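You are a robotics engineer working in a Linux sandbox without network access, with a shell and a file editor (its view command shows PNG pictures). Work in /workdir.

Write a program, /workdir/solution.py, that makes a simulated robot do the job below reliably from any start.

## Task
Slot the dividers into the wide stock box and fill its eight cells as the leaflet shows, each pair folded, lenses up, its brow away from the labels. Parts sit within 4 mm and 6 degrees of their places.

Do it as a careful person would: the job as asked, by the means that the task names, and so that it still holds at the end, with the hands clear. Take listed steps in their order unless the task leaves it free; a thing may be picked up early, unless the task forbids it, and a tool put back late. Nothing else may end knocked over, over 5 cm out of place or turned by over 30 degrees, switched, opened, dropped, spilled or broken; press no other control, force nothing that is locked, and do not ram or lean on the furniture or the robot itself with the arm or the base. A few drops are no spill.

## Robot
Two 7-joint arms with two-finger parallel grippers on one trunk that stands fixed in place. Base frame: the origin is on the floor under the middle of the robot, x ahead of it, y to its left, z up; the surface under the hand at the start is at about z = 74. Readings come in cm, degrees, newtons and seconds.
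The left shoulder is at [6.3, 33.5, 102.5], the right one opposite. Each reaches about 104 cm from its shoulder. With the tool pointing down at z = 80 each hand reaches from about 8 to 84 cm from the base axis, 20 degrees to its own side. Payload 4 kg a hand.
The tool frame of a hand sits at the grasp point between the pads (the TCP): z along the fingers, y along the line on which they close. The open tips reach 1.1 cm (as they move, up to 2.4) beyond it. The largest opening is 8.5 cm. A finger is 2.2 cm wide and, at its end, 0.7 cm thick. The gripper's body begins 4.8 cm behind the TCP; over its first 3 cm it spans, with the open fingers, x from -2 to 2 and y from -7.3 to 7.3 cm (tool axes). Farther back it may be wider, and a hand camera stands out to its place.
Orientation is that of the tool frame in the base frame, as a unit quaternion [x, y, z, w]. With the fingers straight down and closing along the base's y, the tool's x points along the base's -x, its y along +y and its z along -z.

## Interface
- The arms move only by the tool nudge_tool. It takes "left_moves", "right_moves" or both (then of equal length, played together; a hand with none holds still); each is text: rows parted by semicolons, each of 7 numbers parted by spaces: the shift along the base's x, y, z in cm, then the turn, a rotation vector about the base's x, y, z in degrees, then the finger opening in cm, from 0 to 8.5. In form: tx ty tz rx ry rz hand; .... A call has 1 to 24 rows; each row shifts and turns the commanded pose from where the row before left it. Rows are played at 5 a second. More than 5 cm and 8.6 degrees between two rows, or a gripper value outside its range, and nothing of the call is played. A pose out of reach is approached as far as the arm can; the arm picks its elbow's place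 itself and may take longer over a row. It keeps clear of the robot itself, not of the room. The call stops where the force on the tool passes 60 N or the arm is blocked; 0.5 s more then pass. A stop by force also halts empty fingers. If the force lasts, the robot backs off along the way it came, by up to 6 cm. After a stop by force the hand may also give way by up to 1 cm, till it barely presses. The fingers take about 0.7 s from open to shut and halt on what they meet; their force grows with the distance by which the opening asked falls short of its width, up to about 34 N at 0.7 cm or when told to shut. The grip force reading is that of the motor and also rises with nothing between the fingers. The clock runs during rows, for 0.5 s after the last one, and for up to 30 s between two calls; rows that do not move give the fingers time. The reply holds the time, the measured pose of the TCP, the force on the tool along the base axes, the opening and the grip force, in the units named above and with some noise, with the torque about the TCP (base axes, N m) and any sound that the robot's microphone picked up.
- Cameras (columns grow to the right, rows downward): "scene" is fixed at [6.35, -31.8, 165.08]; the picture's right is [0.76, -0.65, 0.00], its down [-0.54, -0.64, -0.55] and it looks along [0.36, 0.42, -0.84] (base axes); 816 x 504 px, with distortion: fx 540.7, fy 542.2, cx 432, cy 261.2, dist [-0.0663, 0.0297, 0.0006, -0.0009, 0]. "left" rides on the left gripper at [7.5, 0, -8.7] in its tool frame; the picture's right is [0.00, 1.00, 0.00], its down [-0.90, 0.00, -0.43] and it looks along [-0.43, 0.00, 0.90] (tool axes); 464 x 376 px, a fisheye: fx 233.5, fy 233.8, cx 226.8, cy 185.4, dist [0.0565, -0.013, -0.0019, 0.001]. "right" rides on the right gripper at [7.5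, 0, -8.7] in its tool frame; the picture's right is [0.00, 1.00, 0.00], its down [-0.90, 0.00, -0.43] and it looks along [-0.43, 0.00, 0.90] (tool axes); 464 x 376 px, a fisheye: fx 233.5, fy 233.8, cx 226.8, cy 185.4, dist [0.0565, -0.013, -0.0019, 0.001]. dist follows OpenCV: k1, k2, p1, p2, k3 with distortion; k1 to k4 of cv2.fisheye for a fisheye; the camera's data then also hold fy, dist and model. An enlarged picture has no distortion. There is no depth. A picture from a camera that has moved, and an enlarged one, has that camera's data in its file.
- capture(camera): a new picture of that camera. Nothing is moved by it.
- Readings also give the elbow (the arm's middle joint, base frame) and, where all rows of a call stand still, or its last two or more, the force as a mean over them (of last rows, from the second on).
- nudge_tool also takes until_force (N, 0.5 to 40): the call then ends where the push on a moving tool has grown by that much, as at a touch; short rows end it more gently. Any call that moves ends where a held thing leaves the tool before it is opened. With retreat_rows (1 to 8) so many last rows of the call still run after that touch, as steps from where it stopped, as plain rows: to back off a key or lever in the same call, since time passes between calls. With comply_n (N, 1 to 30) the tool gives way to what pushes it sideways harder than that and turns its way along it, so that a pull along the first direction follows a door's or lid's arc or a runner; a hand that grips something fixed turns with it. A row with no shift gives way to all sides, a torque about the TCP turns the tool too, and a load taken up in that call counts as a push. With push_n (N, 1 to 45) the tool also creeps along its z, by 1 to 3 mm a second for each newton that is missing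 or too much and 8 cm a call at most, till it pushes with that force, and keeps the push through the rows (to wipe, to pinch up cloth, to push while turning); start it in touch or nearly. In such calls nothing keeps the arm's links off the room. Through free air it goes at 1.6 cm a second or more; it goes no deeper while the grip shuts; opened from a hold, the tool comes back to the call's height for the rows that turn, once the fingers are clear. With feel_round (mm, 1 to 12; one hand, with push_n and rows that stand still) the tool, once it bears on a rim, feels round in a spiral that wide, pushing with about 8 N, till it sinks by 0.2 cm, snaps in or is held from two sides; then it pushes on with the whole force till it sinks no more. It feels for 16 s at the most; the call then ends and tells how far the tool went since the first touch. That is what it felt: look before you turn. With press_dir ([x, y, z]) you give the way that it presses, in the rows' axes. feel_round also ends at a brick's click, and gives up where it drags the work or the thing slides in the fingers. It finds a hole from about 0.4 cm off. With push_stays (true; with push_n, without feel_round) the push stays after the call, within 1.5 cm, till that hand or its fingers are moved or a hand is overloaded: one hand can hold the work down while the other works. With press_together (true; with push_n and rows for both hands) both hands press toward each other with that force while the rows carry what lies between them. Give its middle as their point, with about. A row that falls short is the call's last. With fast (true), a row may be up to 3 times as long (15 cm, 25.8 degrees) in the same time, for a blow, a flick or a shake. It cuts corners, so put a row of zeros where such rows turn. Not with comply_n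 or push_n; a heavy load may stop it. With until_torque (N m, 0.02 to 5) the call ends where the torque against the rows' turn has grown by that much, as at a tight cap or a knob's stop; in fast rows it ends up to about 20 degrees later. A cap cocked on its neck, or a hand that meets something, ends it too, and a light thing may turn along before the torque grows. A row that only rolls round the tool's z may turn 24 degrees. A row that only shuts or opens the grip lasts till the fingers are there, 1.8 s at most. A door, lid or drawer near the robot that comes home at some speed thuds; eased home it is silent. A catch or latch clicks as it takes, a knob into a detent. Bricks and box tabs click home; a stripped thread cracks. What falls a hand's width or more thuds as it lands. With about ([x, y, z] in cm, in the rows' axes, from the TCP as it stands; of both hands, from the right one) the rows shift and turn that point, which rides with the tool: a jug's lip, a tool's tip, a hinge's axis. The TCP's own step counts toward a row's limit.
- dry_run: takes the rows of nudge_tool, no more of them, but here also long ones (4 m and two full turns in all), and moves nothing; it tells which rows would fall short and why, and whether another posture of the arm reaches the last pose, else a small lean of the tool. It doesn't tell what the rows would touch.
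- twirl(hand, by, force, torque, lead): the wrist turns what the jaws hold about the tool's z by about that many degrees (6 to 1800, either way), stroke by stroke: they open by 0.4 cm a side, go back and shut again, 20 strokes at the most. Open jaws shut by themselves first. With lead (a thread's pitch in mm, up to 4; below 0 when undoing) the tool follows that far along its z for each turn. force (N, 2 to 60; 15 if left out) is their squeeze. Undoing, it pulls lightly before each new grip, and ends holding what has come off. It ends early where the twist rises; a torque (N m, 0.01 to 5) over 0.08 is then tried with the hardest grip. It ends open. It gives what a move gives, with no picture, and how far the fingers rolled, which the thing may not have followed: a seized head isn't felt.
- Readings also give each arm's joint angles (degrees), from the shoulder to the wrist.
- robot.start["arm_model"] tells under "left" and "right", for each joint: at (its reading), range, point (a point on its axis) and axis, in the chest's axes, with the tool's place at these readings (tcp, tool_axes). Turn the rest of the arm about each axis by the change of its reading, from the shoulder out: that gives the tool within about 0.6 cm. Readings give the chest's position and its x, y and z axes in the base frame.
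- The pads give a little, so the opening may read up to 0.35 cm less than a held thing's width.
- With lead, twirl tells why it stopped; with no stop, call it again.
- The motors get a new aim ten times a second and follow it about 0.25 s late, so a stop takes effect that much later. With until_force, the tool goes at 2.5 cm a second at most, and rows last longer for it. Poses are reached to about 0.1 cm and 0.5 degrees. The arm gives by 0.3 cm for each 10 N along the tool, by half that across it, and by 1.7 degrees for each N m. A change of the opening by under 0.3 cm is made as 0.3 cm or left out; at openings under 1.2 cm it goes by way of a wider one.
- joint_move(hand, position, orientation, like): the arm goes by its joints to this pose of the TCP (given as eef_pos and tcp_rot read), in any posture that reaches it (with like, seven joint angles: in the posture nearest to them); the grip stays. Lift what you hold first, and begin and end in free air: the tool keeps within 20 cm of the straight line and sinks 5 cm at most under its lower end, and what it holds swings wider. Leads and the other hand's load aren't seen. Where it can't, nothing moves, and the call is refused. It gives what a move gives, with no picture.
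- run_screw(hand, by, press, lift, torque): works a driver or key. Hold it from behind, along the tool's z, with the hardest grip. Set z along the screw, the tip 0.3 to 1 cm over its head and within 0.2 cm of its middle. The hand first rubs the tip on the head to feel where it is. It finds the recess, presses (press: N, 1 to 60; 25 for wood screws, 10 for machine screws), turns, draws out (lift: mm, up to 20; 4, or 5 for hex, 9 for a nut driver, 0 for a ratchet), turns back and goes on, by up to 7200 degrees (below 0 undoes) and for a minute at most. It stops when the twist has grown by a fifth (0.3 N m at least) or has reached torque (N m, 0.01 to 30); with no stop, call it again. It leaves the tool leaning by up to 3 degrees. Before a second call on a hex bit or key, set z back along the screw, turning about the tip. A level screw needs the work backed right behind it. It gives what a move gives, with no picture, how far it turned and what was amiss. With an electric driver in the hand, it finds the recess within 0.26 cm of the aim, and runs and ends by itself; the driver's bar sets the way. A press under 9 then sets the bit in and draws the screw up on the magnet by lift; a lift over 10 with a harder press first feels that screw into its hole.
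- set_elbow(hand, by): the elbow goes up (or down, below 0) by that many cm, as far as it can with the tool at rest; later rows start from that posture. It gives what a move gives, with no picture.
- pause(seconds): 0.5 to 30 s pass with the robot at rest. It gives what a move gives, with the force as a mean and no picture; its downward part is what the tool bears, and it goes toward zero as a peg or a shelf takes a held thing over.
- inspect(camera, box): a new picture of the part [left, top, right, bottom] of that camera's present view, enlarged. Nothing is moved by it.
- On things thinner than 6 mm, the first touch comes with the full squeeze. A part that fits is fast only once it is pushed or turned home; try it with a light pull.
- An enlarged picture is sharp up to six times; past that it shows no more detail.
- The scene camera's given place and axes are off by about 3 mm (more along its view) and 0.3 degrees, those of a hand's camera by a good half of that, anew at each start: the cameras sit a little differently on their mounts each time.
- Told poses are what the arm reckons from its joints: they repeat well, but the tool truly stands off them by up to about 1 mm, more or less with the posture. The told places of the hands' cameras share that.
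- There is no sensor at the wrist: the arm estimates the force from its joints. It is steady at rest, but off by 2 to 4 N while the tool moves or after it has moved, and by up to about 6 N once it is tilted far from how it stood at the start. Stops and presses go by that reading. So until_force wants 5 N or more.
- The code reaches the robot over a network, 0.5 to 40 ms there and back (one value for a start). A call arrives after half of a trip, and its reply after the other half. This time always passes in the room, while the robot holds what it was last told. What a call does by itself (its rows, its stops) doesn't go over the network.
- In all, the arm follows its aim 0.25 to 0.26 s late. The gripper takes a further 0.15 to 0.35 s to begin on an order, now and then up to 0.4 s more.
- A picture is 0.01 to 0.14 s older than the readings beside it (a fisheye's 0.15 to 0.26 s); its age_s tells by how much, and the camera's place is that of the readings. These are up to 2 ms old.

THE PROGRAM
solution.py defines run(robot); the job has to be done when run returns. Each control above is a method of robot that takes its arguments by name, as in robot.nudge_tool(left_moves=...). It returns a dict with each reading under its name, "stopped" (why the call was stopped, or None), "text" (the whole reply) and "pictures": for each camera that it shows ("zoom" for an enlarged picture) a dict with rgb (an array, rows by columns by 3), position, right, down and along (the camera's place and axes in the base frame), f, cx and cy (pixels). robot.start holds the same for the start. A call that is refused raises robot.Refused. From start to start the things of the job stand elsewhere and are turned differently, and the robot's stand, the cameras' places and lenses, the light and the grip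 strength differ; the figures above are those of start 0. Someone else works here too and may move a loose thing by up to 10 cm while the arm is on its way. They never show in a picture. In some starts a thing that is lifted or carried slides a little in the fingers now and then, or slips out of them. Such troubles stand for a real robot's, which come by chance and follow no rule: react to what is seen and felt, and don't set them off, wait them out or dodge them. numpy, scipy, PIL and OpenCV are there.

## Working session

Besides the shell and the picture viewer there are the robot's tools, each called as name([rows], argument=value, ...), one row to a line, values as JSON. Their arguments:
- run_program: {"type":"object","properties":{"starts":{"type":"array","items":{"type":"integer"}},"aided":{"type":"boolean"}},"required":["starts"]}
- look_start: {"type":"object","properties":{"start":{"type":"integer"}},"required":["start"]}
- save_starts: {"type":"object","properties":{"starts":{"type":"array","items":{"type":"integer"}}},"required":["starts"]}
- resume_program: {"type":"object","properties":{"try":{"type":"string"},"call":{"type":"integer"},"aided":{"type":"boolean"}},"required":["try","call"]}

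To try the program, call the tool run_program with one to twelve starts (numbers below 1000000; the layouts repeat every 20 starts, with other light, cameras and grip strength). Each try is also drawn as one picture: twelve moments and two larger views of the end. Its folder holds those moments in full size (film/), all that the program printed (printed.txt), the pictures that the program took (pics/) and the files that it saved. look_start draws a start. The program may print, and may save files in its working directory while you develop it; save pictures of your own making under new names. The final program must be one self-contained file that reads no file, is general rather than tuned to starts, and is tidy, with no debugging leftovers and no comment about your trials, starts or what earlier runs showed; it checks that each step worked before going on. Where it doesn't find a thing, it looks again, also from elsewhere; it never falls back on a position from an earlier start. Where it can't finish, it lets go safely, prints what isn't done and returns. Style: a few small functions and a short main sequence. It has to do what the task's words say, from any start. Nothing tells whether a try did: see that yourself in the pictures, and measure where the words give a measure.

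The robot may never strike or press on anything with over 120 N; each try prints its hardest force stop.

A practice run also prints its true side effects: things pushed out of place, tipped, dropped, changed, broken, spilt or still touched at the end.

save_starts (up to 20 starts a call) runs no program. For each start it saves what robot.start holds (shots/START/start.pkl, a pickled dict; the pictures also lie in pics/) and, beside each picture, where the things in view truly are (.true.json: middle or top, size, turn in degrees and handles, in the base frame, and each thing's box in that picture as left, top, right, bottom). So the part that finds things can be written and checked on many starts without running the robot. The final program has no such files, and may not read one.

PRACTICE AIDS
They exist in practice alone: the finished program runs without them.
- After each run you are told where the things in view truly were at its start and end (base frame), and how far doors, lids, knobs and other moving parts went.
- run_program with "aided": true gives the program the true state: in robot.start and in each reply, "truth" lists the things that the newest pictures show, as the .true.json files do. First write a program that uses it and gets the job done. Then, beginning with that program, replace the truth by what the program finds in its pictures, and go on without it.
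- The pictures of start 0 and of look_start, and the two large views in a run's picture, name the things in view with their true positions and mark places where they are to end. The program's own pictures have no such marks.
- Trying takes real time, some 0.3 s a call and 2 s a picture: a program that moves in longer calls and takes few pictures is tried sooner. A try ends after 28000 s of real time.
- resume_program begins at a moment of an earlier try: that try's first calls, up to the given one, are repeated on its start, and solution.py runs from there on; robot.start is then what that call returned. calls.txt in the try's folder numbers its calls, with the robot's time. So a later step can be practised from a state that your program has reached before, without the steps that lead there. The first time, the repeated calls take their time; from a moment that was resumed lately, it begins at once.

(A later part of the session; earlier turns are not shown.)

```bash
cd /workdir; ls -la . src dev; cat src/a_geometry.py; cat src/b_vision.py
```

```text
.:
total 48
drwxr-xr-x  8 agent agent  4096 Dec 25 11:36 .
drwxr-xr-x 22 root  root   4096 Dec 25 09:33 ..
drwxr-xr-x  2 agent agent  4096 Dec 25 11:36 dev
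drwxr-xr-x  2 agent agent  4096 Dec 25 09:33 pics
drwxr-xr-x 28 agent agent  4096 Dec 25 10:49 runs
drwxr-xr-x 22 agent agent  4096 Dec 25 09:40 shots
-rw-r--r--  1 agent agent 15551 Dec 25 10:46 solution.py
drwxr-xr-x  2 agent agent  4096 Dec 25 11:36 src
drwxr-xr-x  3 agent agent  4096 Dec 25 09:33 start0

dev:
total 14892
drwxr-xr-x 2 agent agent     4096 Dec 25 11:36 .
drwxr-xr-x 8 agent agent     4096 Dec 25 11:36 ..
-rw-r--r-- 1 agent agent    12053 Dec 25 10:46 aided.py
-rw-r--r-- 1 agent agent     4942 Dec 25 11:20 cal.pkl
-rw-r--r-- 1 agent agent     3498 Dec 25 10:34 core.py
-rw-r--r-- 1 agent agent     5873 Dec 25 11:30 dv.py
-rw-r--r-- 1 agent agent     1522 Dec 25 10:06 e1.py
-rw-r--r-- 1 agent agent 15094995 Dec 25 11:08 gdata.pkl
-rw-r--r-- 1 agent agent     1435 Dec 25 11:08 gdata.py
-rw-r--r-- 1 agent agent     3210 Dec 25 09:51 geo.py
-rw-r--r-- 1 agent agent     4157 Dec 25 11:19 gl.py
-rw-r--r-- 1 agent agent     1360 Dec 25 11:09 gmodel.pkl
-rw-r--r-- 1 agent agent     1113 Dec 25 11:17 gmodel2.pkl
-rw-r--r-- 1 agent agent     3542 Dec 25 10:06 lib0.py
-rw-r--r-- 1 agent agent      952 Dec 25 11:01 logs.py
-rw-r--r-- 1 agent agent      439 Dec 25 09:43 mont.py
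-rw-r--r-- 1 agent agent      281 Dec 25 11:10 s1.py
-rw-r--r-- 1 agent agent      901 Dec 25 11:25 s2.py
-rw-r--r-- 1 agent agent     1236 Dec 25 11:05 t1.py
-rw-r--r-- 1 agent agent      898 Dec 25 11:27 t10.py
-rw-r--r-- 1 agent agent      908 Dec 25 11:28 t11.py
-rw-r--r-- 1 agent agent     1695 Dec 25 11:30 t12.py
-rw-r--r-- 1 agent agent     1452 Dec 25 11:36 t13.py
-rw-r--r-- 1 agent agent      764 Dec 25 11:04 t2.py
-rw-r--r-- 1 agent agent     1333 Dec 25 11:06 t3.py
-rw-r--r-- 1 agent agent      842 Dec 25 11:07 t4.py
-rw-r--r-- 1 agent agent     1605 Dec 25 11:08 t5.py
-rw-r--r-- 1 agent agent     2920 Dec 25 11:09 t6.py
-rw-r--r-- 1 agent agent     1874 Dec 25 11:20 t7.py
-rw-r--r-- 1 agent agent     1017 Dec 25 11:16 t8.py
-rw-r--r-- 1 agent agent     3288 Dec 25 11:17 t9.py
-rw-r--r-- 1 agent agent     7057 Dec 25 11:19 vis.py

src:
total 32
drwxr-xr-x 2 agent agent  4096 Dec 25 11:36 .
drwxr-xr-x 8 agent agent  4096 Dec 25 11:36 ..
-rw-r--r-- 1 agent agent  4709 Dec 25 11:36 a_geometry.py
-rw-r--r-- 1 agent agent 14795 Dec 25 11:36 b_vision.py
"""Slots the dividers into the wide stock box and fills its eight cells as the leaflet shows.

Lengths are in cm and angles in degrees; a pose is a 4 x 4 matrix in the base frame.
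"""
from itertools import product

import cv2
import numpy as np
from scipy import ndimage
from scipy.optimize import least_squares
from scipy.spatial import cKDTree
from scipy.spatial.transform import Rotation

inv, norm = np.linalg.inv, np.linalg.norm


class Failed(Exception):
    """A step did not work out."""


# ---------------------------------------------------------------- geometry

def frame(x=0.0, y=0.0, z=0.0, yaw=0.0, pitch=0.0, roll=0.0):
    T = np.eye(4)
    T[:3, :3] = Rotation.from_euler('ZYX', [yaw, pitch, roll], degrees=True).as_matrix()
    T[:3, 3] = x, y, z
    return T


def offset(v):
    """The pose given by a shift and a rotation vector."""
    T = frame(*v[:3])
    T[:3, :3] = Rotation.from_rotvec(v[3:], degrees=True).as_matrix()
    return T


def difference(A, B):
    """Shift and rotation vector of B in the axes of A."""
    T = inv(A) @ B
    return np.r_[T[:3, 3], Rotation.from_matrix(T[:3, :3]).as_rotvec(degrees=True)]


def apply(T, points):
    return np.asarray(points, float) @ T[:3, :3].T + T[:3, 3]


def up(T, height):
    return frame(z=height) @ T


def yaw_of(T):
    """The heading of a pose, taken from its y axis so that it holds for any pitch."""
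    return np.degrees(np.arctan2(-T[0, 1], T[1, 1]))


def unit(v):
    return v / (norm(v, axis=-1, keepdims=True) + 1e-12)


# ---------------------------------------------------------------- the kit
# The box's frame lies in the middle of its rim: x away from the labels, which face the robot, y to the left.
# A divider's frame lies in the middle of its top edge, x along it.
# A pair's frame has x toward the brow and z out of the lenses.

TABLE, RIM_OVER_TABLE, RIM_OVER_BOARD, BOX_DEPTH = 74.0, 4.4, 3.5, 3.1
DIVIDER_HEIGHT, DIVIDER_LENGTH = 4.2, {'brown': 23.9, 'white': 32.9}
SEATS = {**{('brown', place): frame(0, y, 1.1) for place, y in (('left', 14.9), ('middle', 0), ('right', -14.9))},
         **{('white', place): frame(x, 0, 1.1, 90) for place, x in (('near', -5.9), ('middle', 0), ('far', 5.9))}}
RESTING = frame(roll=4.5)
CELLS = {(colour, kind): frame(x, y, -1.8) @ RESTING for kind, y in (('sunglasses', 7.45), ('reading glasses', -7.45))
         for colour, x in (('blue', 8.85), ('green', 2.95), ('yellow', -2.95), ('red', -8.85))}
DOWN = frame(roll=180)


def stripe(start, end, width, normal=(0, 0, 1)):
    """Pieces of a thin face (or of an edge, at width 0): rows of middle, half span, direction across and width."""
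    start, span = np.array(start, float), np.subtract(end, start)
    n = max(1, round(norm(span)))
    return np.array([[*start + span * (i + 0.5) / n, *span * 0.4 / n, *unit(np.cross(span, normal)), width]
                     for i in range(n)])


def wire(scale):
    """A folded pair as a chain of balls: rows of x, y, z, radius and whether it belongs to the front."""
    scale = np.array([scale, 1, 1, 1])
    rim = [(1.35, 5.87, .32, .27), (.05, 5.89, .32, .17), (-1.24, 5.53, .31, .16), (-1.9, 4.77, .36, .16),
           (-2.08, 3.37, .46, .16), (-1.89, 1.92, .55, .16), (-1.16, 1.21, .57, .16), (0, .92, .57, .17),
           (1.28, .96, .64, .28), (1.98, 1.76, .6, .31), (2.1, 3.5, .52, .31), (1.97, 5, .36, .32)]
    front = [[(1.42, 6.77, -.12, .26), *rim, rim[0]], [(.66, .85, .57, .19), (1.02, 0, .67, .28)]]
    temples = [[(1.48, 6.59, -.46, .23), (1.38, .57, -.56, .19), (.8, -2.66, -.61, .16), (-1.3, -5.6, -.61, .17)],
               [(1.53, -6.53, -.52, .24), (1.41, -.45, -1.05, .17), (.8, 2.56, -1.44, .14), (-1.34, 5.53, -1.65, .2)]]
    lines = [line * scale * [1, side, 1, 1] for line in front for side in (1, -1)]
    lines += [np.r_[line[:2] * scale, line[2:]] for line in temples]
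    return np.array([[*ball, i < 4] for i, line in enumerate(lines) for a, b in zip(line, line[1:])
                     for ball in np.linspace(a, b, round(norm(b - a) / 0.12), endpoint=False)])


WIRES = {'sunglasses': wire(1.0), 'reading glasses': wire(0.79)}
LENSES = np.array([[x, y * side, 0.4] for x, y, side in product((-0.7, 0, 0.7), (2.4, 3.4, 4.4), (1, -1))])
RIM = np.vstack([stripe([x, -16, 0], [x, 16, 0], 0.7) for x in (-12, 12)] +
                [stripe([-11, y, 0], [11, y, 0], 0.3) for y in (-16.72, 16.72)])
PADS = np.vstack([stripe(np.multiply(a, [1, s, 1]), np.multiply(b, [1, s, 1]), 0, n) for s in (1, -1) for a, b, n in (
    ([0.96, 4.45, 1.1], [0.96, 4.6, 1.1], (0, 0, 1)), ([0.96, 4.6, 1.1], [0.96, 4.75, 1.1], (0, 0, 1)),
    ([-0.8, 4.23, 1.1], [0.7, 4.23, 1.1], (0, 0, 1)), ([-1.08, 4.25, -1.0], [-1.08, 4.23, 0.7], (1, 0, 0)))])


# ---------------------------------------------------------------- pictures

class View:
    """A fisheye picture with the pose of its camera."""

    def __init__(self, picture, camera):
        self.camera, self.eye = camera, camera[:3, 3]
        self.focus = np.array([picture['f'], picture['fy']])
        self.centre = np.array([picture['cx'], picture['cy']]) - 0.5
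        self.bend = [*picture['dist'][::-1], 1]
        self.log = np.log(cv2.GaussianBlur(np.asarray(picture['rgb'], np.float32), (0, 0), 0.6) + 8)
        gripper = (self.log.max(2) < 4.4) & (self.log[..., 0] - self.log[..., 2] < 0.15)
        self.clear = 1 - cv2.dilate(gripper.astype(np.float32), np.ones((3, 3)))

    def project(self, points):
        p = apply(inv(self.camera), points)
        r = norm(p[..., :2], axis=-1, keepdims=True) + 1e-9
        angle = np.arctan2(r, p[..., 2:])
        return p[..., :2] / r * angle * np.polyval(self.bend, angle ** 2) * self.focus + self.centre

    def rays(self, pixels):
        p = (pixels - self.centre) / self.focus
        table = np.linspace(0, 1.5, 300)
        angle = np.interp(norm(p, axis=1, keepdims=True), table * np.polyval(self.bend, table ** 2), table)
        return np.c_[unit(p) * np.sin(angle), np.cos(angle)] @ self.camera[:3, :3].T

    def ground(self, rays, z):
        return self.eye + rays[:, :3] * (z - self.eye[2]) / np.minimum(rays[:, 2:3], -0.05)

    def sample(self, image, points):
        pixels = self.project(points).astype(np.float32).reshape(len(points), -1, 2)
        return cv2.remap(image, pixels, None, cv2.INTER_LINEAR).reshape(points.shape[:-1] + image.shape[2:])

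    def shows(self, points):
        return self.sample(self.clear, points) > 0.9

    def tint(self, colour):
        """Mask of the pixels that have this frame colour."""
        u, v = self.log[..., 0] - self.log[..., 1], self.log[..., 1] - self.log[..., 2]
        tests = {'red': (u, u - 0.8 * v), 'yellow': (v - 1.3 * u, 4 * u), 'blue': (-v, -v - 0.5 * u),
                 'green': (0.7 * v - 0.85 * u, 4 * v, 0.25 - 2.5 * u)}[colour]
        return ((np.min(tests, axis=0) > 0.25) & (self.log.max(2) > 3.7)).astype(np.float32)


# ---------------------------------------------------------------- seeing the box and the dividers

STEP = 0.025


def stripe_response(view, T, model, reach):
    """How much each piece looks like the middle of a lit top face, for sideways shifts up to reach."""
    n, pad = int(reach / STEP), 24
    shifts = np.arange(-n - pad, n + pad + 1) * STEP
    points = apply(T, model[:, None, None, :3] + model[:, None, None, 6:9] * shifts[:, None, None] +
                   model[:, None, None, 3:6] * np.linspace(-1, 1, 5)[:, None])
    colour = view.sample(view.log, points).mean(2)
    edge = norm(np.roll(colour, -2, 1) - np.roll(colour, 2, 1), axis=2) * view.shows(points).all(2)
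    light, half = colour.mean(2), np.round(model[:, 9:] / 2 / STEP).astype(int)

    def at(image, shift):
        return np.take_along_axis(image, np.arange(pad, pad + 2 * n + 1) + shift, 1)
    lit = at(light, 0 * half) > np.minimum(at(light, -half - 5), at(light, half + 5))
    return np.sqrt(at(edge, -half) * at(edge, half)) * lit, shifts[pad:-pad]


def match_stripes(view, T, model, reach):
    """Model points, the pixels at which they show, and weighted picture directions across their stripes."""
    response, shifts = stripe_response(view, T, model, reach)
    best, peak = response.argmax(1), response.max(1)
    good = (peak > 0.04) & (best > 0) & (best < len(shifts) - 1)
    if not good.any():
        return np.zeros((1, 3)), np.zeros((1, 2)), np.zeros((1, 2))
    near = (np.maximum(response - 0.7 * peak[:, None], 0) * (abs(shifts - shifts[best, None]) < 0.13))[good]
    model = model[good]
    seen = model[:, :3] + model[:, 6:9] * (near @ shifts / near.sum(1))[:, None]
    pixels, along, across = (view.project(apply(T, seen + 0.1 * d)) for d in (0, model[:, 3:6], model[:, 6:9]))
    normal = unit(along - pixels)[:, ::-1] * [1, -1]
    per_cm = 10 * abs(((across - pixels) * normal).sum(1))
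    return model[:, :3], pixels, normal * (np.minimum(peak[good] / 0.12, 1) / np.maximum(per_cm, 10))[:, None]


def fit_stripes(view, T, model, spread, reaches):
    """The pose near T at which a model of thin faces best explains the picture."""
    v, spread = np.zeros(6), np.array(spread)
    for reach in reaches:
        points, pixels, normal = match_stripes(view, T @ offset(v * spread), model, reach)

        def misfit(v):
            r = ((view.project(apply(T @ offset(v * spread), points)) - pixels) * normal).sum(1) / (0.13 * reach)
            return np.r_[np.sign(r) * np.sqrt(2 * np.log1p(r * r / 2)), v]
        v = least_squares(misfit, np.zeros(6), max_nfev=30, xtol=1e-4, ftol=1e-4).x
    return T @ offset(v * spread)


def camera_from_pads(view, tool):
    """The camera's true pose, from where it sees the wide-open finger pads against a light ground."""
    ground = np.median(view.sample(view.log, apply(tool, [[0, y, 1.1] for y in range(-3, 4)]))[:, 0])
    view.log, view.clear[:] = np.maximum(view.log[..., [0, 0, 0]], ground - 0.4), 1
    seen = fit_stripes(view, tool, PADS, [0.22] * 3 + [0.1] * 3, (0.8, 0.3, 0.15))
    return tool @ inv(seen) @ view.camera


def fit_box(view, T, reaches=(0.6, 0.3, 0.2), rise=0.01):
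    """The share of the visible rim that is confirmed, and the box's pose."""
    T = fit_stripes(view, T, RIM, [1, 1, rise, 0.01, 0.01, 3], reaches)
    confirmed = stripe_response(view, T, RIM, 0.12)[0].max(1) > 0.05
    return confirmed.sum() / max(view.shows(apply(T, RIM[:, :3])).sum(), 0.4 * len(RIM)), T


def plan_view(view, T, half, step):
    """The picture laid flat on the xy plane of T, rows along x; the last channel tells where it shows that plane."""
    x, y = np.meshgrid(*[np.arange(-half, half + step / 2, step)] * 2, indexing='ij')
    return view.sample(np.dstack([view.log, view.clear]), apply(T, np.stack([x, y, 0 * x], -1)))


def turned(plan, angle):
    """A plan view in axes that are turned by this angle about its middle."""
    middle = (len(plan) - 1) / 2
    return cv2.warpAffine(plan, cv2.getRotationMatrix2D((middle, middle), -angle, 1), plan.shape[:2])


def ridges(plan, gap, slack):
    """From 0 to 1: how much a plan view is lighter than on both sides, this many pixels away along y."""
    light, shown = plan[..., 0] + plan[..., 1] + plan[..., 2], plan[..., 3] > 0.9
    sides = np.maximum(np.roll(light, gap, 1), np.roll(light, -gap, 1))
    shown = shown & np.roll(shown, gap, 1) & np.roll(shown, -gap, 1)
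    return cv2.dilate(np.clip((light - sides) / 0.36, 0, 1) * shown, np.ones((1, slack)))


def search_box(view, around):
    """Like fit_box, from afar: looks for four light wall tops round a warm-coloured floor."""
    half, step = 45, 0.2
    whole, found = plan_view(view, around, half, step), []
    for yaw in np.arange(-39, 40, 1.5):
        plan = turned(whole, yaw)
        sides = cv2.blur(ridges(plan, 3, 5), (1, 110))
        ends = cv2.blur(ridges(plan.transpose(1, 0, 2), 4, 5).T, (160, 1))
        warm = np.clip(plan[..., 0] - plan[..., 2], 0, 0.5) * plan[..., 3]
        beside = cv2.blur(warm, (40, 110))
        score = (np.roll(sides, 84, 1) + np.roll(sides, -84, 1) + np.roll(ends, 60, 0) + np.roll(ends, -60, 0) +
                 6 * (cv2.blur(warm, (160, 110)) - np.maximum(np.roll(beside, 120, 1), np.roll(beside, -120, 1))))
        x, y = np.array(np.unravel_index(score.argmax(), score.shape)) * step - half
        found.append((score.max(), around @ frame(yaw=yaw) @ frame(x, y)))
    T = best_of(found)[1]
    return best_of(fit_box(view, T @ frame(y=y), (0.9, 0.5, 0.25), 0.3) for y in (0, -1.4, 1.4))


def search_dividers(views, around, length):
    """Rough poses of standing dividers, the clearest first: light lines of this length on which two views agree."""
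    half, step = 60, 0.1
    plans, found, n = [plan_view(view, around, half, step) for view in views], [], round(length / step)
    for yaw in np.arange(-9, 10, 1.5):
        once = twice = np.float32(0)
        for lines in (ridges(turned(plan, yaw), 4, 3) for plan in plans):
            once, twice = np.maximum(once, lines), np.maximum(twice, np.minimum(once, lines))
        beyond = cv2.blur(twice, (1, 30))
        score = cv2.blur(twice, (1, n)) - 0.25 * (np.roll(beyond, n // 2 + 18, 0) + np.roll(beyond, -n // 2 - 18, 0))
        for peak in np.argwhere((score > 0.5) & (score == cv2.dilate(score, np.ones((n, 15))))):
            found.append((score[tuple(peak)], around @ frame(yaw=yaw) @ frame(*peak * step - half)))
    kept = []
    for _, T in sorted(found, key=lambda f: -f[0]):
        if all(norm(difference(K, T)[:2] / [length / 2, 2.4]) > 1 for K in kept):
            kept.append(T)
    return kept


def sight_plane(view, T, length, low, high):
    """The plane through the camera and a divider's top, which is sought between y = low and y = high."""
    model = stripe([length / 2, 0, 0], [-length / 2, 0, 0], 0.3)
    response, shifts = stripe_response(view, T, model, max(-low, high))
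    a, b = (ends.ravel() for ends in np.meshgrid(*[np.flatnonzero((shifts >= low) & (shifts <= high))] * 2))
    columns = np.round(a[:, None] + (b - a)[:, None] * (model[:, 0] / length + 0.5)).astype(int)
    lines = np.tanh(response / 0.15)[np.arange(len(model)), columns]
    best = lines.sum(1).argmax()
    if np.sum(lines[best] > 0.3) < 0.65 * max(view.shows(apply(T, model[:, :3])).sum(), 0.5 * length):
        raise Failed('no divider to be seen there')
    ends = apply(T, [[-length / 2, shifts[a[best]], 0], [length / 2, shifts[b[best]], 0]])
    normal = unit(np.cross(*(ends - view.eye)))
    return np.r_[normal, -normal @ view.eye]


def divider_in_planes(T, length, planes):
    """The pose of a divider near T whose top lies in both planes."""
    local = np.array(planes) @ T
    ends = apply(T, [[x, *np.linalg.solve(local[:, 1:3], -local[:, 3] - local[:, 0] * x)]
                     for x in (-length / 2, length / 2)])
    x, y, z = unit(ends[1] - ends[0])
    return frame(*ends.mean(0), np.degrees(np.arctan2(y, x)), -np.degrees(np.arcsin(z)))


def divider_shift(view, T, length):
    """How far a divider lies along the x of T, from where its top ends on either side."""
    x, n = np.arange(-5, 5 + STEP / 2, STEP), 40
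    drops, edges = [], []
    for end in (1, -1):
        points = np.stack(np.broadcast_arrays(end * length / 2 + x[:, None], [-0.45, 0, 0.45], 0), -1)
        left, top, right = view.sample(view.log, apply(T, points)).transpose(1, 0, 2)
        contrast = np.minimum(np.minimum(norm(top - left, axis=1), norm(top - right, axis=1)) / 0.15, 1)
        drops.append(end * np.convolve(contrast, np.repeat([-1, 1], n) / n, 'same'))
        edges.append(norm(np.roll(top, -3, 0) - np.roll(top, 3, 0), axis=1))
    rough = n + np.sum(drops, 0)[n:-n].argmax()
    clarity = np.array(drops)[:, rough].clip(0)
    if clarity.sum() < 1:
        raise Failed('the ends of the divider do not show')
    edges = np.array(edges) * (abs(x - x[rough]) < 0.35)
    peaks = np.maximum(edges - 0.6 * edges.max(1, keepdims=True), 0) + 1e-9
    return np.average(peaks @ x / peaks.sum(1), weights=clarity ** 3)


# ---------------------------------------------------------------- seeing the glasses

def best_of(scored):
    return max(scored, key=lambda item: item[0], default=(0, None))


def outline(view, colour):
    """The border of all that has this colour: rows of a ray and the outward direction across it."""
    mask = view.tint(colour)
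    border = np.r_[np.argwhere(np.diff(mask, axis=0)) + [0.5, 0], np.argwhere(np.diff(mask, axis=1)) + [0, 0.5]]
    slopes = [ndimage.map_coordinates(s, border.T, order=1) for s in np.gradient(cv2.GaussianBlur(mask, (0, 0), 1))]
    rays = view.rays(border[:, ::-1])
    return np.c_[rays, unit(view.rays((border - unit(np.transpose(slopes)))[:, ::-1]) - rays)]


def wire_gaps(view, border, T, kind):
    """For each border ray: the ball that would make it, the outward direction, the gap that way and the distance."""
    balls = WIRES[kind]
    eye, rays, out = apply(inv(T), view.eye), border[:, :3] @ T[:3, :3], border[:, 3:] @ T[:3, :3]
    near = cKDTree(unit(balls[:, :3] - eye)).query(rays - out * 0.22 / norm(eye), 6)[1]
    aside = balls[near, :3] + balls[near, 3:4] * out[:, None] - eye
    aside -= (aside * rays[:, None]).sum(2, keepdims=True) * rays[:, None]
    best = np.arange(len(rays)), norm(aside, axis=2).argmin(1)
    return balls[near[best], :3], out, (aside[best] * out).sum(1), norm(aside[best], axis=1)


def fit_pair(view, border, name, T, spread, reach):
    """A score from 0 to 1 and the pose near T at which the pair's outline follows the border."""
    colour, kind = name
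    border = border[wire_gaps(view, border, T, kind)[3] < 1.5 * reach]
    if len(border) < 60:
        return 0, T
    border = border[::len(border) // 500 + 1]
    v, prior = np.zeros(6), np.diag(np.array(spread, float) ** -2)
    for near in np.maximum(reach * 0.8 ** np.arange(14), 0.2):
        points, out, gap, distance = wire_gaps(view, border, T @ offset(v), kind)
        slope = np.c_[out, np.radians(np.cross(points, out))]
        weight = 200 / len(border) / near ** 2 / (1 + (distance / near) ** 4)
        v -= 1.3 * np.linalg.solve(prior + slope.T @ (slope * weight[:, None]), prior @ v + slope.T @ (gap * weight))
    T = T @ offset(v)
    explained = np.mean(np.exp(-(wire_gaps(view, border, T, kind)[3] / 0.25) ** 2))
    front = apply(T, WIRES[kind][WIRES[kind][:, 4] > 0, :3])
    covered = view.sample(view.tint(colour), front)
    covered = covered.sum() / max(np.maximum(view.shows(front), covered).sum(), 0.6 * len(front))
    dark = np.mean(view.sample(view.log, apply(T, LENSES)).max(1) < 3.9)
    return explained * covered * (1 if (dark > 0.3) == (kind == 'sunglasses') else 0.7), T


def pair_guesses(view, border, z):
    """Poses to start from, for each patch of the border that is about as long as a pair."""
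    points = view.ground(border, z)[:, :2]
    points = points[norm(points - view.eye[:2], axis=1) < 32]
    cells = tuple(np.round((points - view.eye[:2]) / 0.4).astype(int).T + 82)
    grid = np.zeros((165, 165), bool)
    grid[cells] = True
    labels = ndimage.label(ndimage.binary_dilation(grid))[0][cells]
    for patch in (points[labels == label] for label in np.flatnonzero(np.bincount(labels) > 60)):
        axes = np.linalg.eigh(np.cov(patch.T))[1]
        low, high = np.percentile(patch @ axes, [1, 99], axis=0)
        if 8 < high[1] - low[1] < 18:
            yaw = np.degrees(np.arctan2(axes[1, 0], axes[0, 0]))
            for flip, pitch in product((0, 180), (0, 66, 180, -70)):
                yield frame(*axes @ (low + high) / 2, z, yaw + flip, pitch) @ RESTING
```

```bash
cd /workdir; cat dev/core.py; cat dev/aided.py
```

```text
import cv2
import numpy as np
from scipy.spatial.transform import Rotation as Rot

SIDE = {'left': 1, 'right': -1}
WRIST = 31.0


def frame(x=0.0, y=0.0, z=0.0, yaw=0.0, pitch=0.0, roll=0.0):
    T = np.eye(4)
    T[:3, :3] = Rot.from_euler('ZYX', [yaw, pitch, roll], degrees=True).as_matrix()
    T[:3, 3] = x, y, z
    return T


def apply(T, points):
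    return np.asarray(points, float) @ T[:3, :3].T + T[:3, 3]


def yaw_of(T):
    return np.degrees(np.arctan2(T[1, 0], T[0, 0]))


def wrap(angle):
    return (angle + 180) % 360 - 180


inv = np.linalg.inv
DOWN = frame(roll=180)


def tip_length(opening):
    return np.interp(opening, [1.4, 3.0, 5.3, 8.5], [2.4, 2.3, 2.03, 1.1])


class Hand:
    def __init__(self, robot, name):
        self.robot, self.name, self.side = robot, name, SIDE[name]
        self.shoulder = np.array([6.3, 33.5 * self.side, 102.5])
        self.read(robot.start)
        self.opening = min(self.width, 8.5)

    def read(self, reply):
        self.pose = np.eye(4)
        self.pose[:3, :3] = Rot.from_quat(reply[self.name + '_tcp_rot']).as_matrix()
        self.pose[:3, 3] = reply[self.name + '_eef_pos']
        self.width = reply[self.name + '_gripper_width']
        self.reply = reply

    def bearing(self, T):
        wrist = apply(T, [0, 0, -WRIST]) - self.shoulder
        return np.degrees(np.arctan2(wrist[1], wrist[0]))

    def twist(self, T):
        across = np.degrees(np.arctan2(T[0, 1], -T[1, 1]))
        return wrap(across - self.bearing(T))

    def stretch(self, T):
        return np.linalg.norm(apply(T, [0, 0, -WRIST]) - self.shoulder)

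    def reaches(self, T):
        return 27 < self.stretch(T) < 71.8 and abs(self.twist(T)) < 160

    def rows(self, A, B, step):
        spin = self.twist(B) + self.bearing(B) - self.twist(A) - self.bearing(A)
        start = Rot.from_matrix(A[:3, :3])
        rest = (Rot.from_matrix(B[:3, :3]) * (Rot.from_euler('z', spin, degrees=True) * start).inv()).as_rotvec()
        shift = B[:3, 3] - A[:3, 3]
        n = int(np.ceil(max(1, np.linalg.norm(shift) / step, (abs(spin) + np.degrees(np.linalg.norm(rest))) / 8)))
        turns = [Rot.from_rotvec(rest * t) * Rot.from_euler('z', spin * t, degrees=True) for t in np.linspace(0, 1, n + 1)]
        return [[*shift / n, *(b * a.inv()).as_rotvec(degrees=True), self.opening] for a, b in zip(turns, turns[1:])]

    def play(self, rows, **limits):
        for i in range(0, len(rows), 24):
            text = '; '.join(' '.join('%.4f' % v for v in row) for row in rows[i:i + 24])
            self.read(self.robot.nudge_tool(**{self.name + '_moves': text}, **limits))
            if self.reply['stopped']:
                return False
        return True

    def go(self, *poses, step=4.0, **limits):
        rows = [row for A, B in zip((self.pose,) + poses, poses) for row in self.rows(A, B, step)]
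        return self.play(rows, **limits) and np.linalg.norm(self.pose[:3, 3] - poses[-1][:3, 3]) < 0.5

    def settle(self, T):
        return self.go(T, T)

    def grip(self, opening):
        self.opening = opening
        self.play([[0] * 6 + [opening]] * 3)

    def swing(self, T):
        like = [self.bearing(T), 30, 0, 90, 0, 60, self.twist(T)]
        like = [like[0] * -self.side] + like[1:6] + [like[6] * -self.side]
        self.read(self.robot.joint_move(hand=self.name, position=T[:3, 3].tolist(), like=[float(a) for a in like],
                                        orientation=Rot.from_matrix(T[:3, :3]).as_quat().tolist()))

import pickle, time
LOG = []
import builtins
OUT = open('out.txt', 'w')
def print(*a): builtins.print(*a, file=OUT, flush=True)
def snap(h, tag, box=None):
    r = h.robot.capture(camera=h.name) if box is None else h.robot.inspect(camera=h.name, box=box)
    pic = dict(r['pictures'][h.name if box is None else 'zoom'])
    pic['png'] = cv2.imencode('.png', pic.pop('rgb')[:, :, ::-1])[1]
    LOG.append(dict(tag=tag, hand=h.name, pic=pic, tool=h.pose.copy(), width=h.width, truth=r.get('truth', []), t=h.reply['t']))
    return r.get('truth', [])
def zoom(h, tag, P, half):
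    d = apply(inv(h.pose), P) - [7.5, 0, -8.7]
    x, y, z = d[1], d @ [-0.901, 0, -0.433], d @ [-0.433, 0, 0.901]
    r = np.hypot(x, y); th = np.arctan2(r, z); th *= 1 + 0.0565 * th ** 2
    u, v = np.clip(226.8 + 233.5 * th * x / r, half, 463 - half), np.clip(185.4 + 233.5 * th * y / r, half, 375 - half)
    return snap(h, tag, [int(u - half), int(v - half), int(u + half), int(v + half)])
def find(truth, name, near=None):
    l = [t for t in truth if t['name'] == name]
    if near is not None: l.sort(key=lambda t: np.linalg.norm(np.array(t['centre']) - near))
    return l[0] if l else None
def show(t): return None if t is None else (t['centre'], t['yaw'], t['tilt'], t['foot_top_z'])
def state(h): 
    r = h.reply
    return 'w %.2f F %s J %s el %s %s' % (h.width, r[h.name + '_ft_force'], np.round(r[h.name + '_joint angles']).astype(int).tolist(), np.round(r[h.name + '_elbow']).astype(int).tolist(), r['stopped'] or '')
def up(T, dz): return frame(z=dz) @ T
def view(target, dist, yaw=0, pitch=20):
    T = frame(yaw=yaw, pitch=-pitch) @ DOWN
    T[:3, 3] = np.array(target) - apply(T, np.array([7.5, 0, -8.7]) + dist * np.array([-0.433, 0, 0.901]))
    return T
def park_pose(h):
    if h.side < 0: return frame(36, -48, 98) @ DOWN
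    return frame(38, apply(W.box, [38 - W.box[0, 3], 42, 0])[1], 98) @ DOWN
class Abort(Exception): pass
class Timed:
    def __init__(s, r): s.r = r; s.start = r.start; s.T = {}; s.t = 0
    def __getattr__(s, n):
        def f(**k):
            t = time.time(); r = getattr(s.r, n)(**k); t1 = r.get('t', s.t)
            s.T.setdefault(n, []).append((t1 - s.t, time.time() - t)); s.t = t1; return r
        return f
def elbow(h):
    j = h.reply[h.name + '_joint angles']
    if not -20 < j[2] < 40:
        s = state(h); h.read(h.robot.set_elbow(hand=h.name, by=20)); print('  elbow', s[-62:], '->', state(h)[-62:])
def allowed(h, T): return h.reaches(T) and (h.side > 0 or apply(inv(W.box), T[:3, 3])[1] < 20)
def mv(h, *p, **k):
    ok = h.go(*p, **k)
    if h.side > 0 and W.box is not None: W.el = max(W.el, apply(inv(W.box), h.reply['left_elbow'])[1])
    if not ok and not k.get('until_force'):
        print('  !!STOP', h.name, h.pose[:3, 3], p[-1][:3, 3], state(h))
        if not h.reply['stopped']: raise Abort()
    return ok
class W: el = 0; box = None; active = None; known = {}
def use(h):
    if W.active not in (None, h):
        o = W.active; mv(o, up(o.pose, max(0, 95 - o.pose[2, 3])), park_pose(o))
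    W.active = h
def note(truth):
    b = find(truth, 'wide stock box')
    if b:
        T = frame(b['centre'][0], b['centre'][1], 75.3, (b['yaw'] + 45) % 90 - 45)
        if W.box is not None and np.linalg.norm(T - W.box) > 0.15: print('  box moved', np.round(W.box[:2, 3], 1), '->', show(b))
        W.box = T
    for t in truth:
        if 'glasses' in t['name']:
            o = W.known.get(t['name'])
            if o and t['name'] != W.cur and np.linalg.norm(np.array(o['centre']) - t['centre']) > 0.35: print('  MOVED', t['name'], show(o), '->', show(t))
            W.known[t['name']] = t
    return truth
def divider_grasps(kind):
    for pitch in (15, 25, 5, 35):
        for off in ((0, -3, -6, -8.8) if kind == 'brown' else (3, -3, 6, -6, -9)):
            for yaw in (0, 180):
                yield frame(yaw=yaw) @ frame(off, 0, -1.4, pitch=-pitch) @ DOWN @ frame(z=-2.4)
def do_divider(hands, kind, guess, seat_local):
    name = kind + ' divider'; W.cur = name
    for attempt in range(3):
        seat = W.box @ seat_local
        hands = sorted(hands, key=lambda h: h.side)
        opts = [(h, G) for G in divider_grasps(kind) for h in hands if all(h.reaches(T) and abs(h.twist(T)) < 110 for T in (guess @ G, seat @ G, up(guess @ G, 9), up(seat @ G, 7)))]
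        h, G = opts[0]; use(h)
        h.opening = 1.5
        mv(h, up(h.pose, max(0, 92 - h.pose[2, 3])), up(guess @ G, 11), up(guess @ G, 9), up(guess @ G, 9)); elbow(h)
        t = find(note(snap(h, 'hover ' + name)), name, guess[:3, 3] - [0, 0, 2.1])
        T = frame(*t['centre'][:2], t['foot_top_z'][1], yaw_of(guess) + (t['yaw'] - yaw_of(guess) + 90) % 180 - 90)
        if np.linalg.norm(T[:3, 3] - guess[:3, 3]) > 0.5: print('  MOVED', name, guess[:3, 3], show(t))
        if t['tilt'] > 5: print('  FLAT', show(t)); return
        mv(h, up(T @ G, 2.2)); t2 = find(note(snap(h, 'close ' + name)), name, guess[:3, 3] - [0, 0, 2.1])
        if t2 is None or np.linalg.norm(np.subtract(t2['centre'], t['centre'])) > 0.3: print('  MOVED(close)', name, show(t), show(t2))
        if not mv(h, up(T @ G, 2.0), T @ G, step=1, until_force=7): print('  touch on pick', state(h))
        h.grip(0)
        def rel(tag):
            t = find(note(snap(h, tag + ' ' + name)), name, (h.pose @ inv(G))[:3, 3] - [0, 0, 2.1]); E = h.pose @ inv(G)
            if t is None: print('  ', tag, 'not listed'); return
            d = apply(inv(E), t['centre']) + [0, 0, 2.1]
            if np.linalg.norm(d) > 0.22 or t['tilt'] > 1.5: print('  SLID', tag, np.round(d, 2), show(t), state(h))
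            return t
        ok = mv(h, up(T @ G, 6.3), step=2); rel('lifted')
        ok = ok and mv(h, up(seat @ G, 5.9), up(seat @ G, 5.9)); t = rel('carried')
        if not ok or h.width < 0.15:
            h.robot.pause(seconds=1.5); h.opening = 1.5; mv(h, up(h.pose, 12)); tr = snap(h, 'lost ' + name)
            print('  LOST', name, [show(t) for t in tr if t['name'] == name]); raise Abort()
        seat = W.box @ seat_local
        d = (h.pose @ inv(G))[:3, 3] - t['centre']; d[2] = 0
        P = frame(*d) @ seat @ G
        mv(h, up(P, 4.8))
        mv(h, up(P, 4.6), up(P, -0.3), step=0.6, until_force=8)
        dz = h.pose[2, 3] - P[2, 3]; s = state(h)
        h.grip(1.4); mv(h, up(h.pose, 10), step=3)
        t = find(note(snap(h, 'after ' + name)), name, seat[:3, 3] - [0, 0, 2.1])
        e = apply(inv(W.box @ seat_local), t['centre']) + [0, 0, 2.1]
        if np.abs(e).max() > 0.25 or abs(dz) > 0.25: print(name, h.name, 'dz %.2f' % dz, 'err', e.round(1), t['tilt'], s[:80])
        if t['foot_top_z'][1] > 79.8: raise Abort()
        return
def glasses_grasps():
    for lean in (12, 18):
        for flip in (0, 180):
            for side in (1, -1):
                yield frame(-1.3, 3.4 * side, -0.1 if side > 0 else -0.5, roll=(lean if side > 0 else 5 - lean)) @ frame(yaw=flip) @ DOWN @ frame(z=-2.0)
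def gpose(t): return frame(*t['centre'], t['yaw'] + 90)
def do_glasses(hands, name, cell_local):
    W.cur = name
    for attempt in range(4):
        t = W.known[name]; T = gpose(t); cell = W.box @ cell_local
        if abs(t['tilt'] - 5) > 12: print('  SKIP tilted', name, show(t)); return
        hands = sorted(hands, key=lambda h: h is not W.active)
        opts = [(h, G) for G in glasses_grasps() for h in hands if all(allowed(h, X) for X in (T @ G, cell @ G, up(T @ G, 8), up(cell @ G, 7)))]
        if not opts: print('  SKIP reach', name); return
        h, G = opts[0]; use(h); h.opening = 5.7
        mv(h, up(h.pose, max(0, 90 - h.pose[2, 3])), up(T @ G, 11), up(T @ G, 8), up(T @ G, 8)); elbow(h)
        t = find(note(zoom(h, 'hoverzoom ' + name, T[:3, 3], 115)), name)
        if t is None: print('  GONE', name); return
        if np.linalg.norm(gpose(t)[:3, 3] - T[:3, 3]) > 0.5: print('  MOVED(cur)', name, T[:3, 3], show(t)); continue
        T = gpose(t); P = T @ G
        mv(h, P @ frame(z=-2.8)); t2 = find(note(zoom(h, 'close ' + name, T[:3, 3], 150)), name)
        if t2 is None or np.linalg.norm(np.subtract(t2['centre'], t['centre'])) > 0.3:
            print('  MOVED(close)', name, show(t), show(t2)); mv(h, up(h.pose, 12)); note(snap(h, 'moved')); continue
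        if not mv(h, P @ frame(z=-2.6), P, step=1, until_force=7): print('  touch on pick', state(h))
        h.grip(0)
        def rel(tag):
            E = h.pose @ inv(G); t = find(note(zoom(h, tag + ' ' + name, E[:3, 3], 170)), name)
            if t is None: print('  ', tag, 'not listed'); return
            d = apply(inv(E), t['centre']); a = wrap(t['yaw'] + 90 - yaw_of(E))
            if np.linalg.norm(d) > 0.3 or abs(t['tilt'] - 5) > 2 or abs(a) > 2: print('  SLID', tag, np.round(d, 2), 'yaw %.1f' % a, show(t), state(h))
            return t
        if h.width < 4.5: print('  MISSED', state(h)); h.grip(5.7); mv(h, up(h.pose, 10)); print('  now', show(t), show(find(note(snap(h, 'missed')), name))); continue
        ok = mv(h, up(P, 82.6 - T[2, 3]), step=2); rel('lifted')
        ok = ok and mv(h, up(cell @ G, 6), up(cell @ G, 6)); note(snap(h, 'carriedwide ' + name)); t = rel('carried')
        if not ok or h.width < 4:
            h.robot.pause(seconds=1.5); h.opening = 5.7; mv(h, up(h.pose, 12)); tr = note(snap(h, 'lost ' + name))
            print('  LOST', name, show(find(tr, name))); continue
        cell = W.box @ cell_local
        P = cell @ inv(gpose(t)) @ h.pose
        mv(h, up(P, 4.6))
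        mv(h, up(P, 4.4), up(P, -0.1), step=0.8, until_force=6); dz = h.pose[2, 3] - P[2, 3]; s = state(h)
        h.grip(h.width + 0.5); mv(h, h.pose @ frame(z=-4), up(h.pose @ frame(z=-4), 6), step=2)
        t = find(note(zoom(h, 'after ' + name, cell[:3, 3], 115)), name)
        e = apply(inv(W.box @ cell_local), t['centre'])
        if np.abs(e).max() > 0.25 or abs(dz) > 0.25: print(name, h.name, 'dz %.2f' % dz, 'err', e.round(1), 'yaw', t['yaw'], t['tilt'], s[:70])
        return
def main(robot):
    L, R = hands = [Hand(robot, n) for n in ('left', 'right')]
    W.cur = None; W.box = None; W.active = None; W.known = {}
    for h in hands: h.swing(frame(43, 4 + 16 * h.side, 104, pitch=-12) @ DOWN); h.grip(8.5)
    for h in hands:
        note(snap(h, 'survey'))
        for b in ([40, 0, 250, 210], [214, 0, 424, 210], [40, 90, 250, 300], [214, 90, 424, 300]): note(snap(h, 'surveyzoom', b))
    if W.box is None:
        w = sorted([t for e in LOG for t in e['truth'] if t['name'] == 'white divider'], key=lambda t: t['centre'][0])[0]
        W.box = frame(*w['centre'][:2], 75.3, w['yaw'] + 90) @ frame(-14.6)
    mv(R, park_pose(R))
    for h in hands:
        use(h)
        for yaw, pitch, dist, at in ((0, 20, 34, -4), (75 * -h.side, 20, 32, 0), (100 * h.side, 10, 30, 0), (0, 0, 22, 0)):
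            T = view(apply(W.box, [at, 0, 3]), dist, yaw, pitch)
            if not h.reaches(T): print('  view out of reach', h.name, yaw, h.stretch(T), h.twist(T)); continue
            mv(h, T, T); elbow(h); note(snap(h, 'calib'))
    kit = W.box.copy(); print('box', np.round(kit[:2, 3], 1), yaw_of(kit))
    for y, to in ((-38.4, 14.9), (-41.9, 0), (-45.4, -14.9)): do_divider(hands, 'brown', kit @ frame(2.5, y, 3.8), frame(0, to, 4.2))
    for x, to in ((14.6, -5.9), (17.7, 0), (20.8, 5.9)): do_divider(hands, 'white', kit @ frame(x, 0, 3.8, 90), frame(to, 0, 4.2, 90))
    for kind, y in (('sunglasses', 7.45), ('reading glasses', -7.45)):
        for colour, x in zip(('blue', 'green', 'yellow', 'red'), (8.85, 2.95, -2.95, -8.85)):
            if colour + ' ' + kind not in W.known: print('  UNSEEN', colour, kind); continue
            do_glasses(hands, colour + ' ' + kind, frame(x, y, 1.3))
    h = W.active; T = view(apply(W.box, [-4, 0, 3]), 30); mv(h, T); h.settle(T); snap(h, 'final'); use(None)
def run(robot):
    LOG.clear()
    robot = Timed(robot); t0 = time.time()
    try: main(robot)
    except Abort: print('ABORT')
    finally:
        pickle.dump(LOG, open('log.pkl', 'wb'))
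        print('real %.0f' % (time.time() - t0), time.ctime(t0)[11:19], 'elbow', round(W.el))
```

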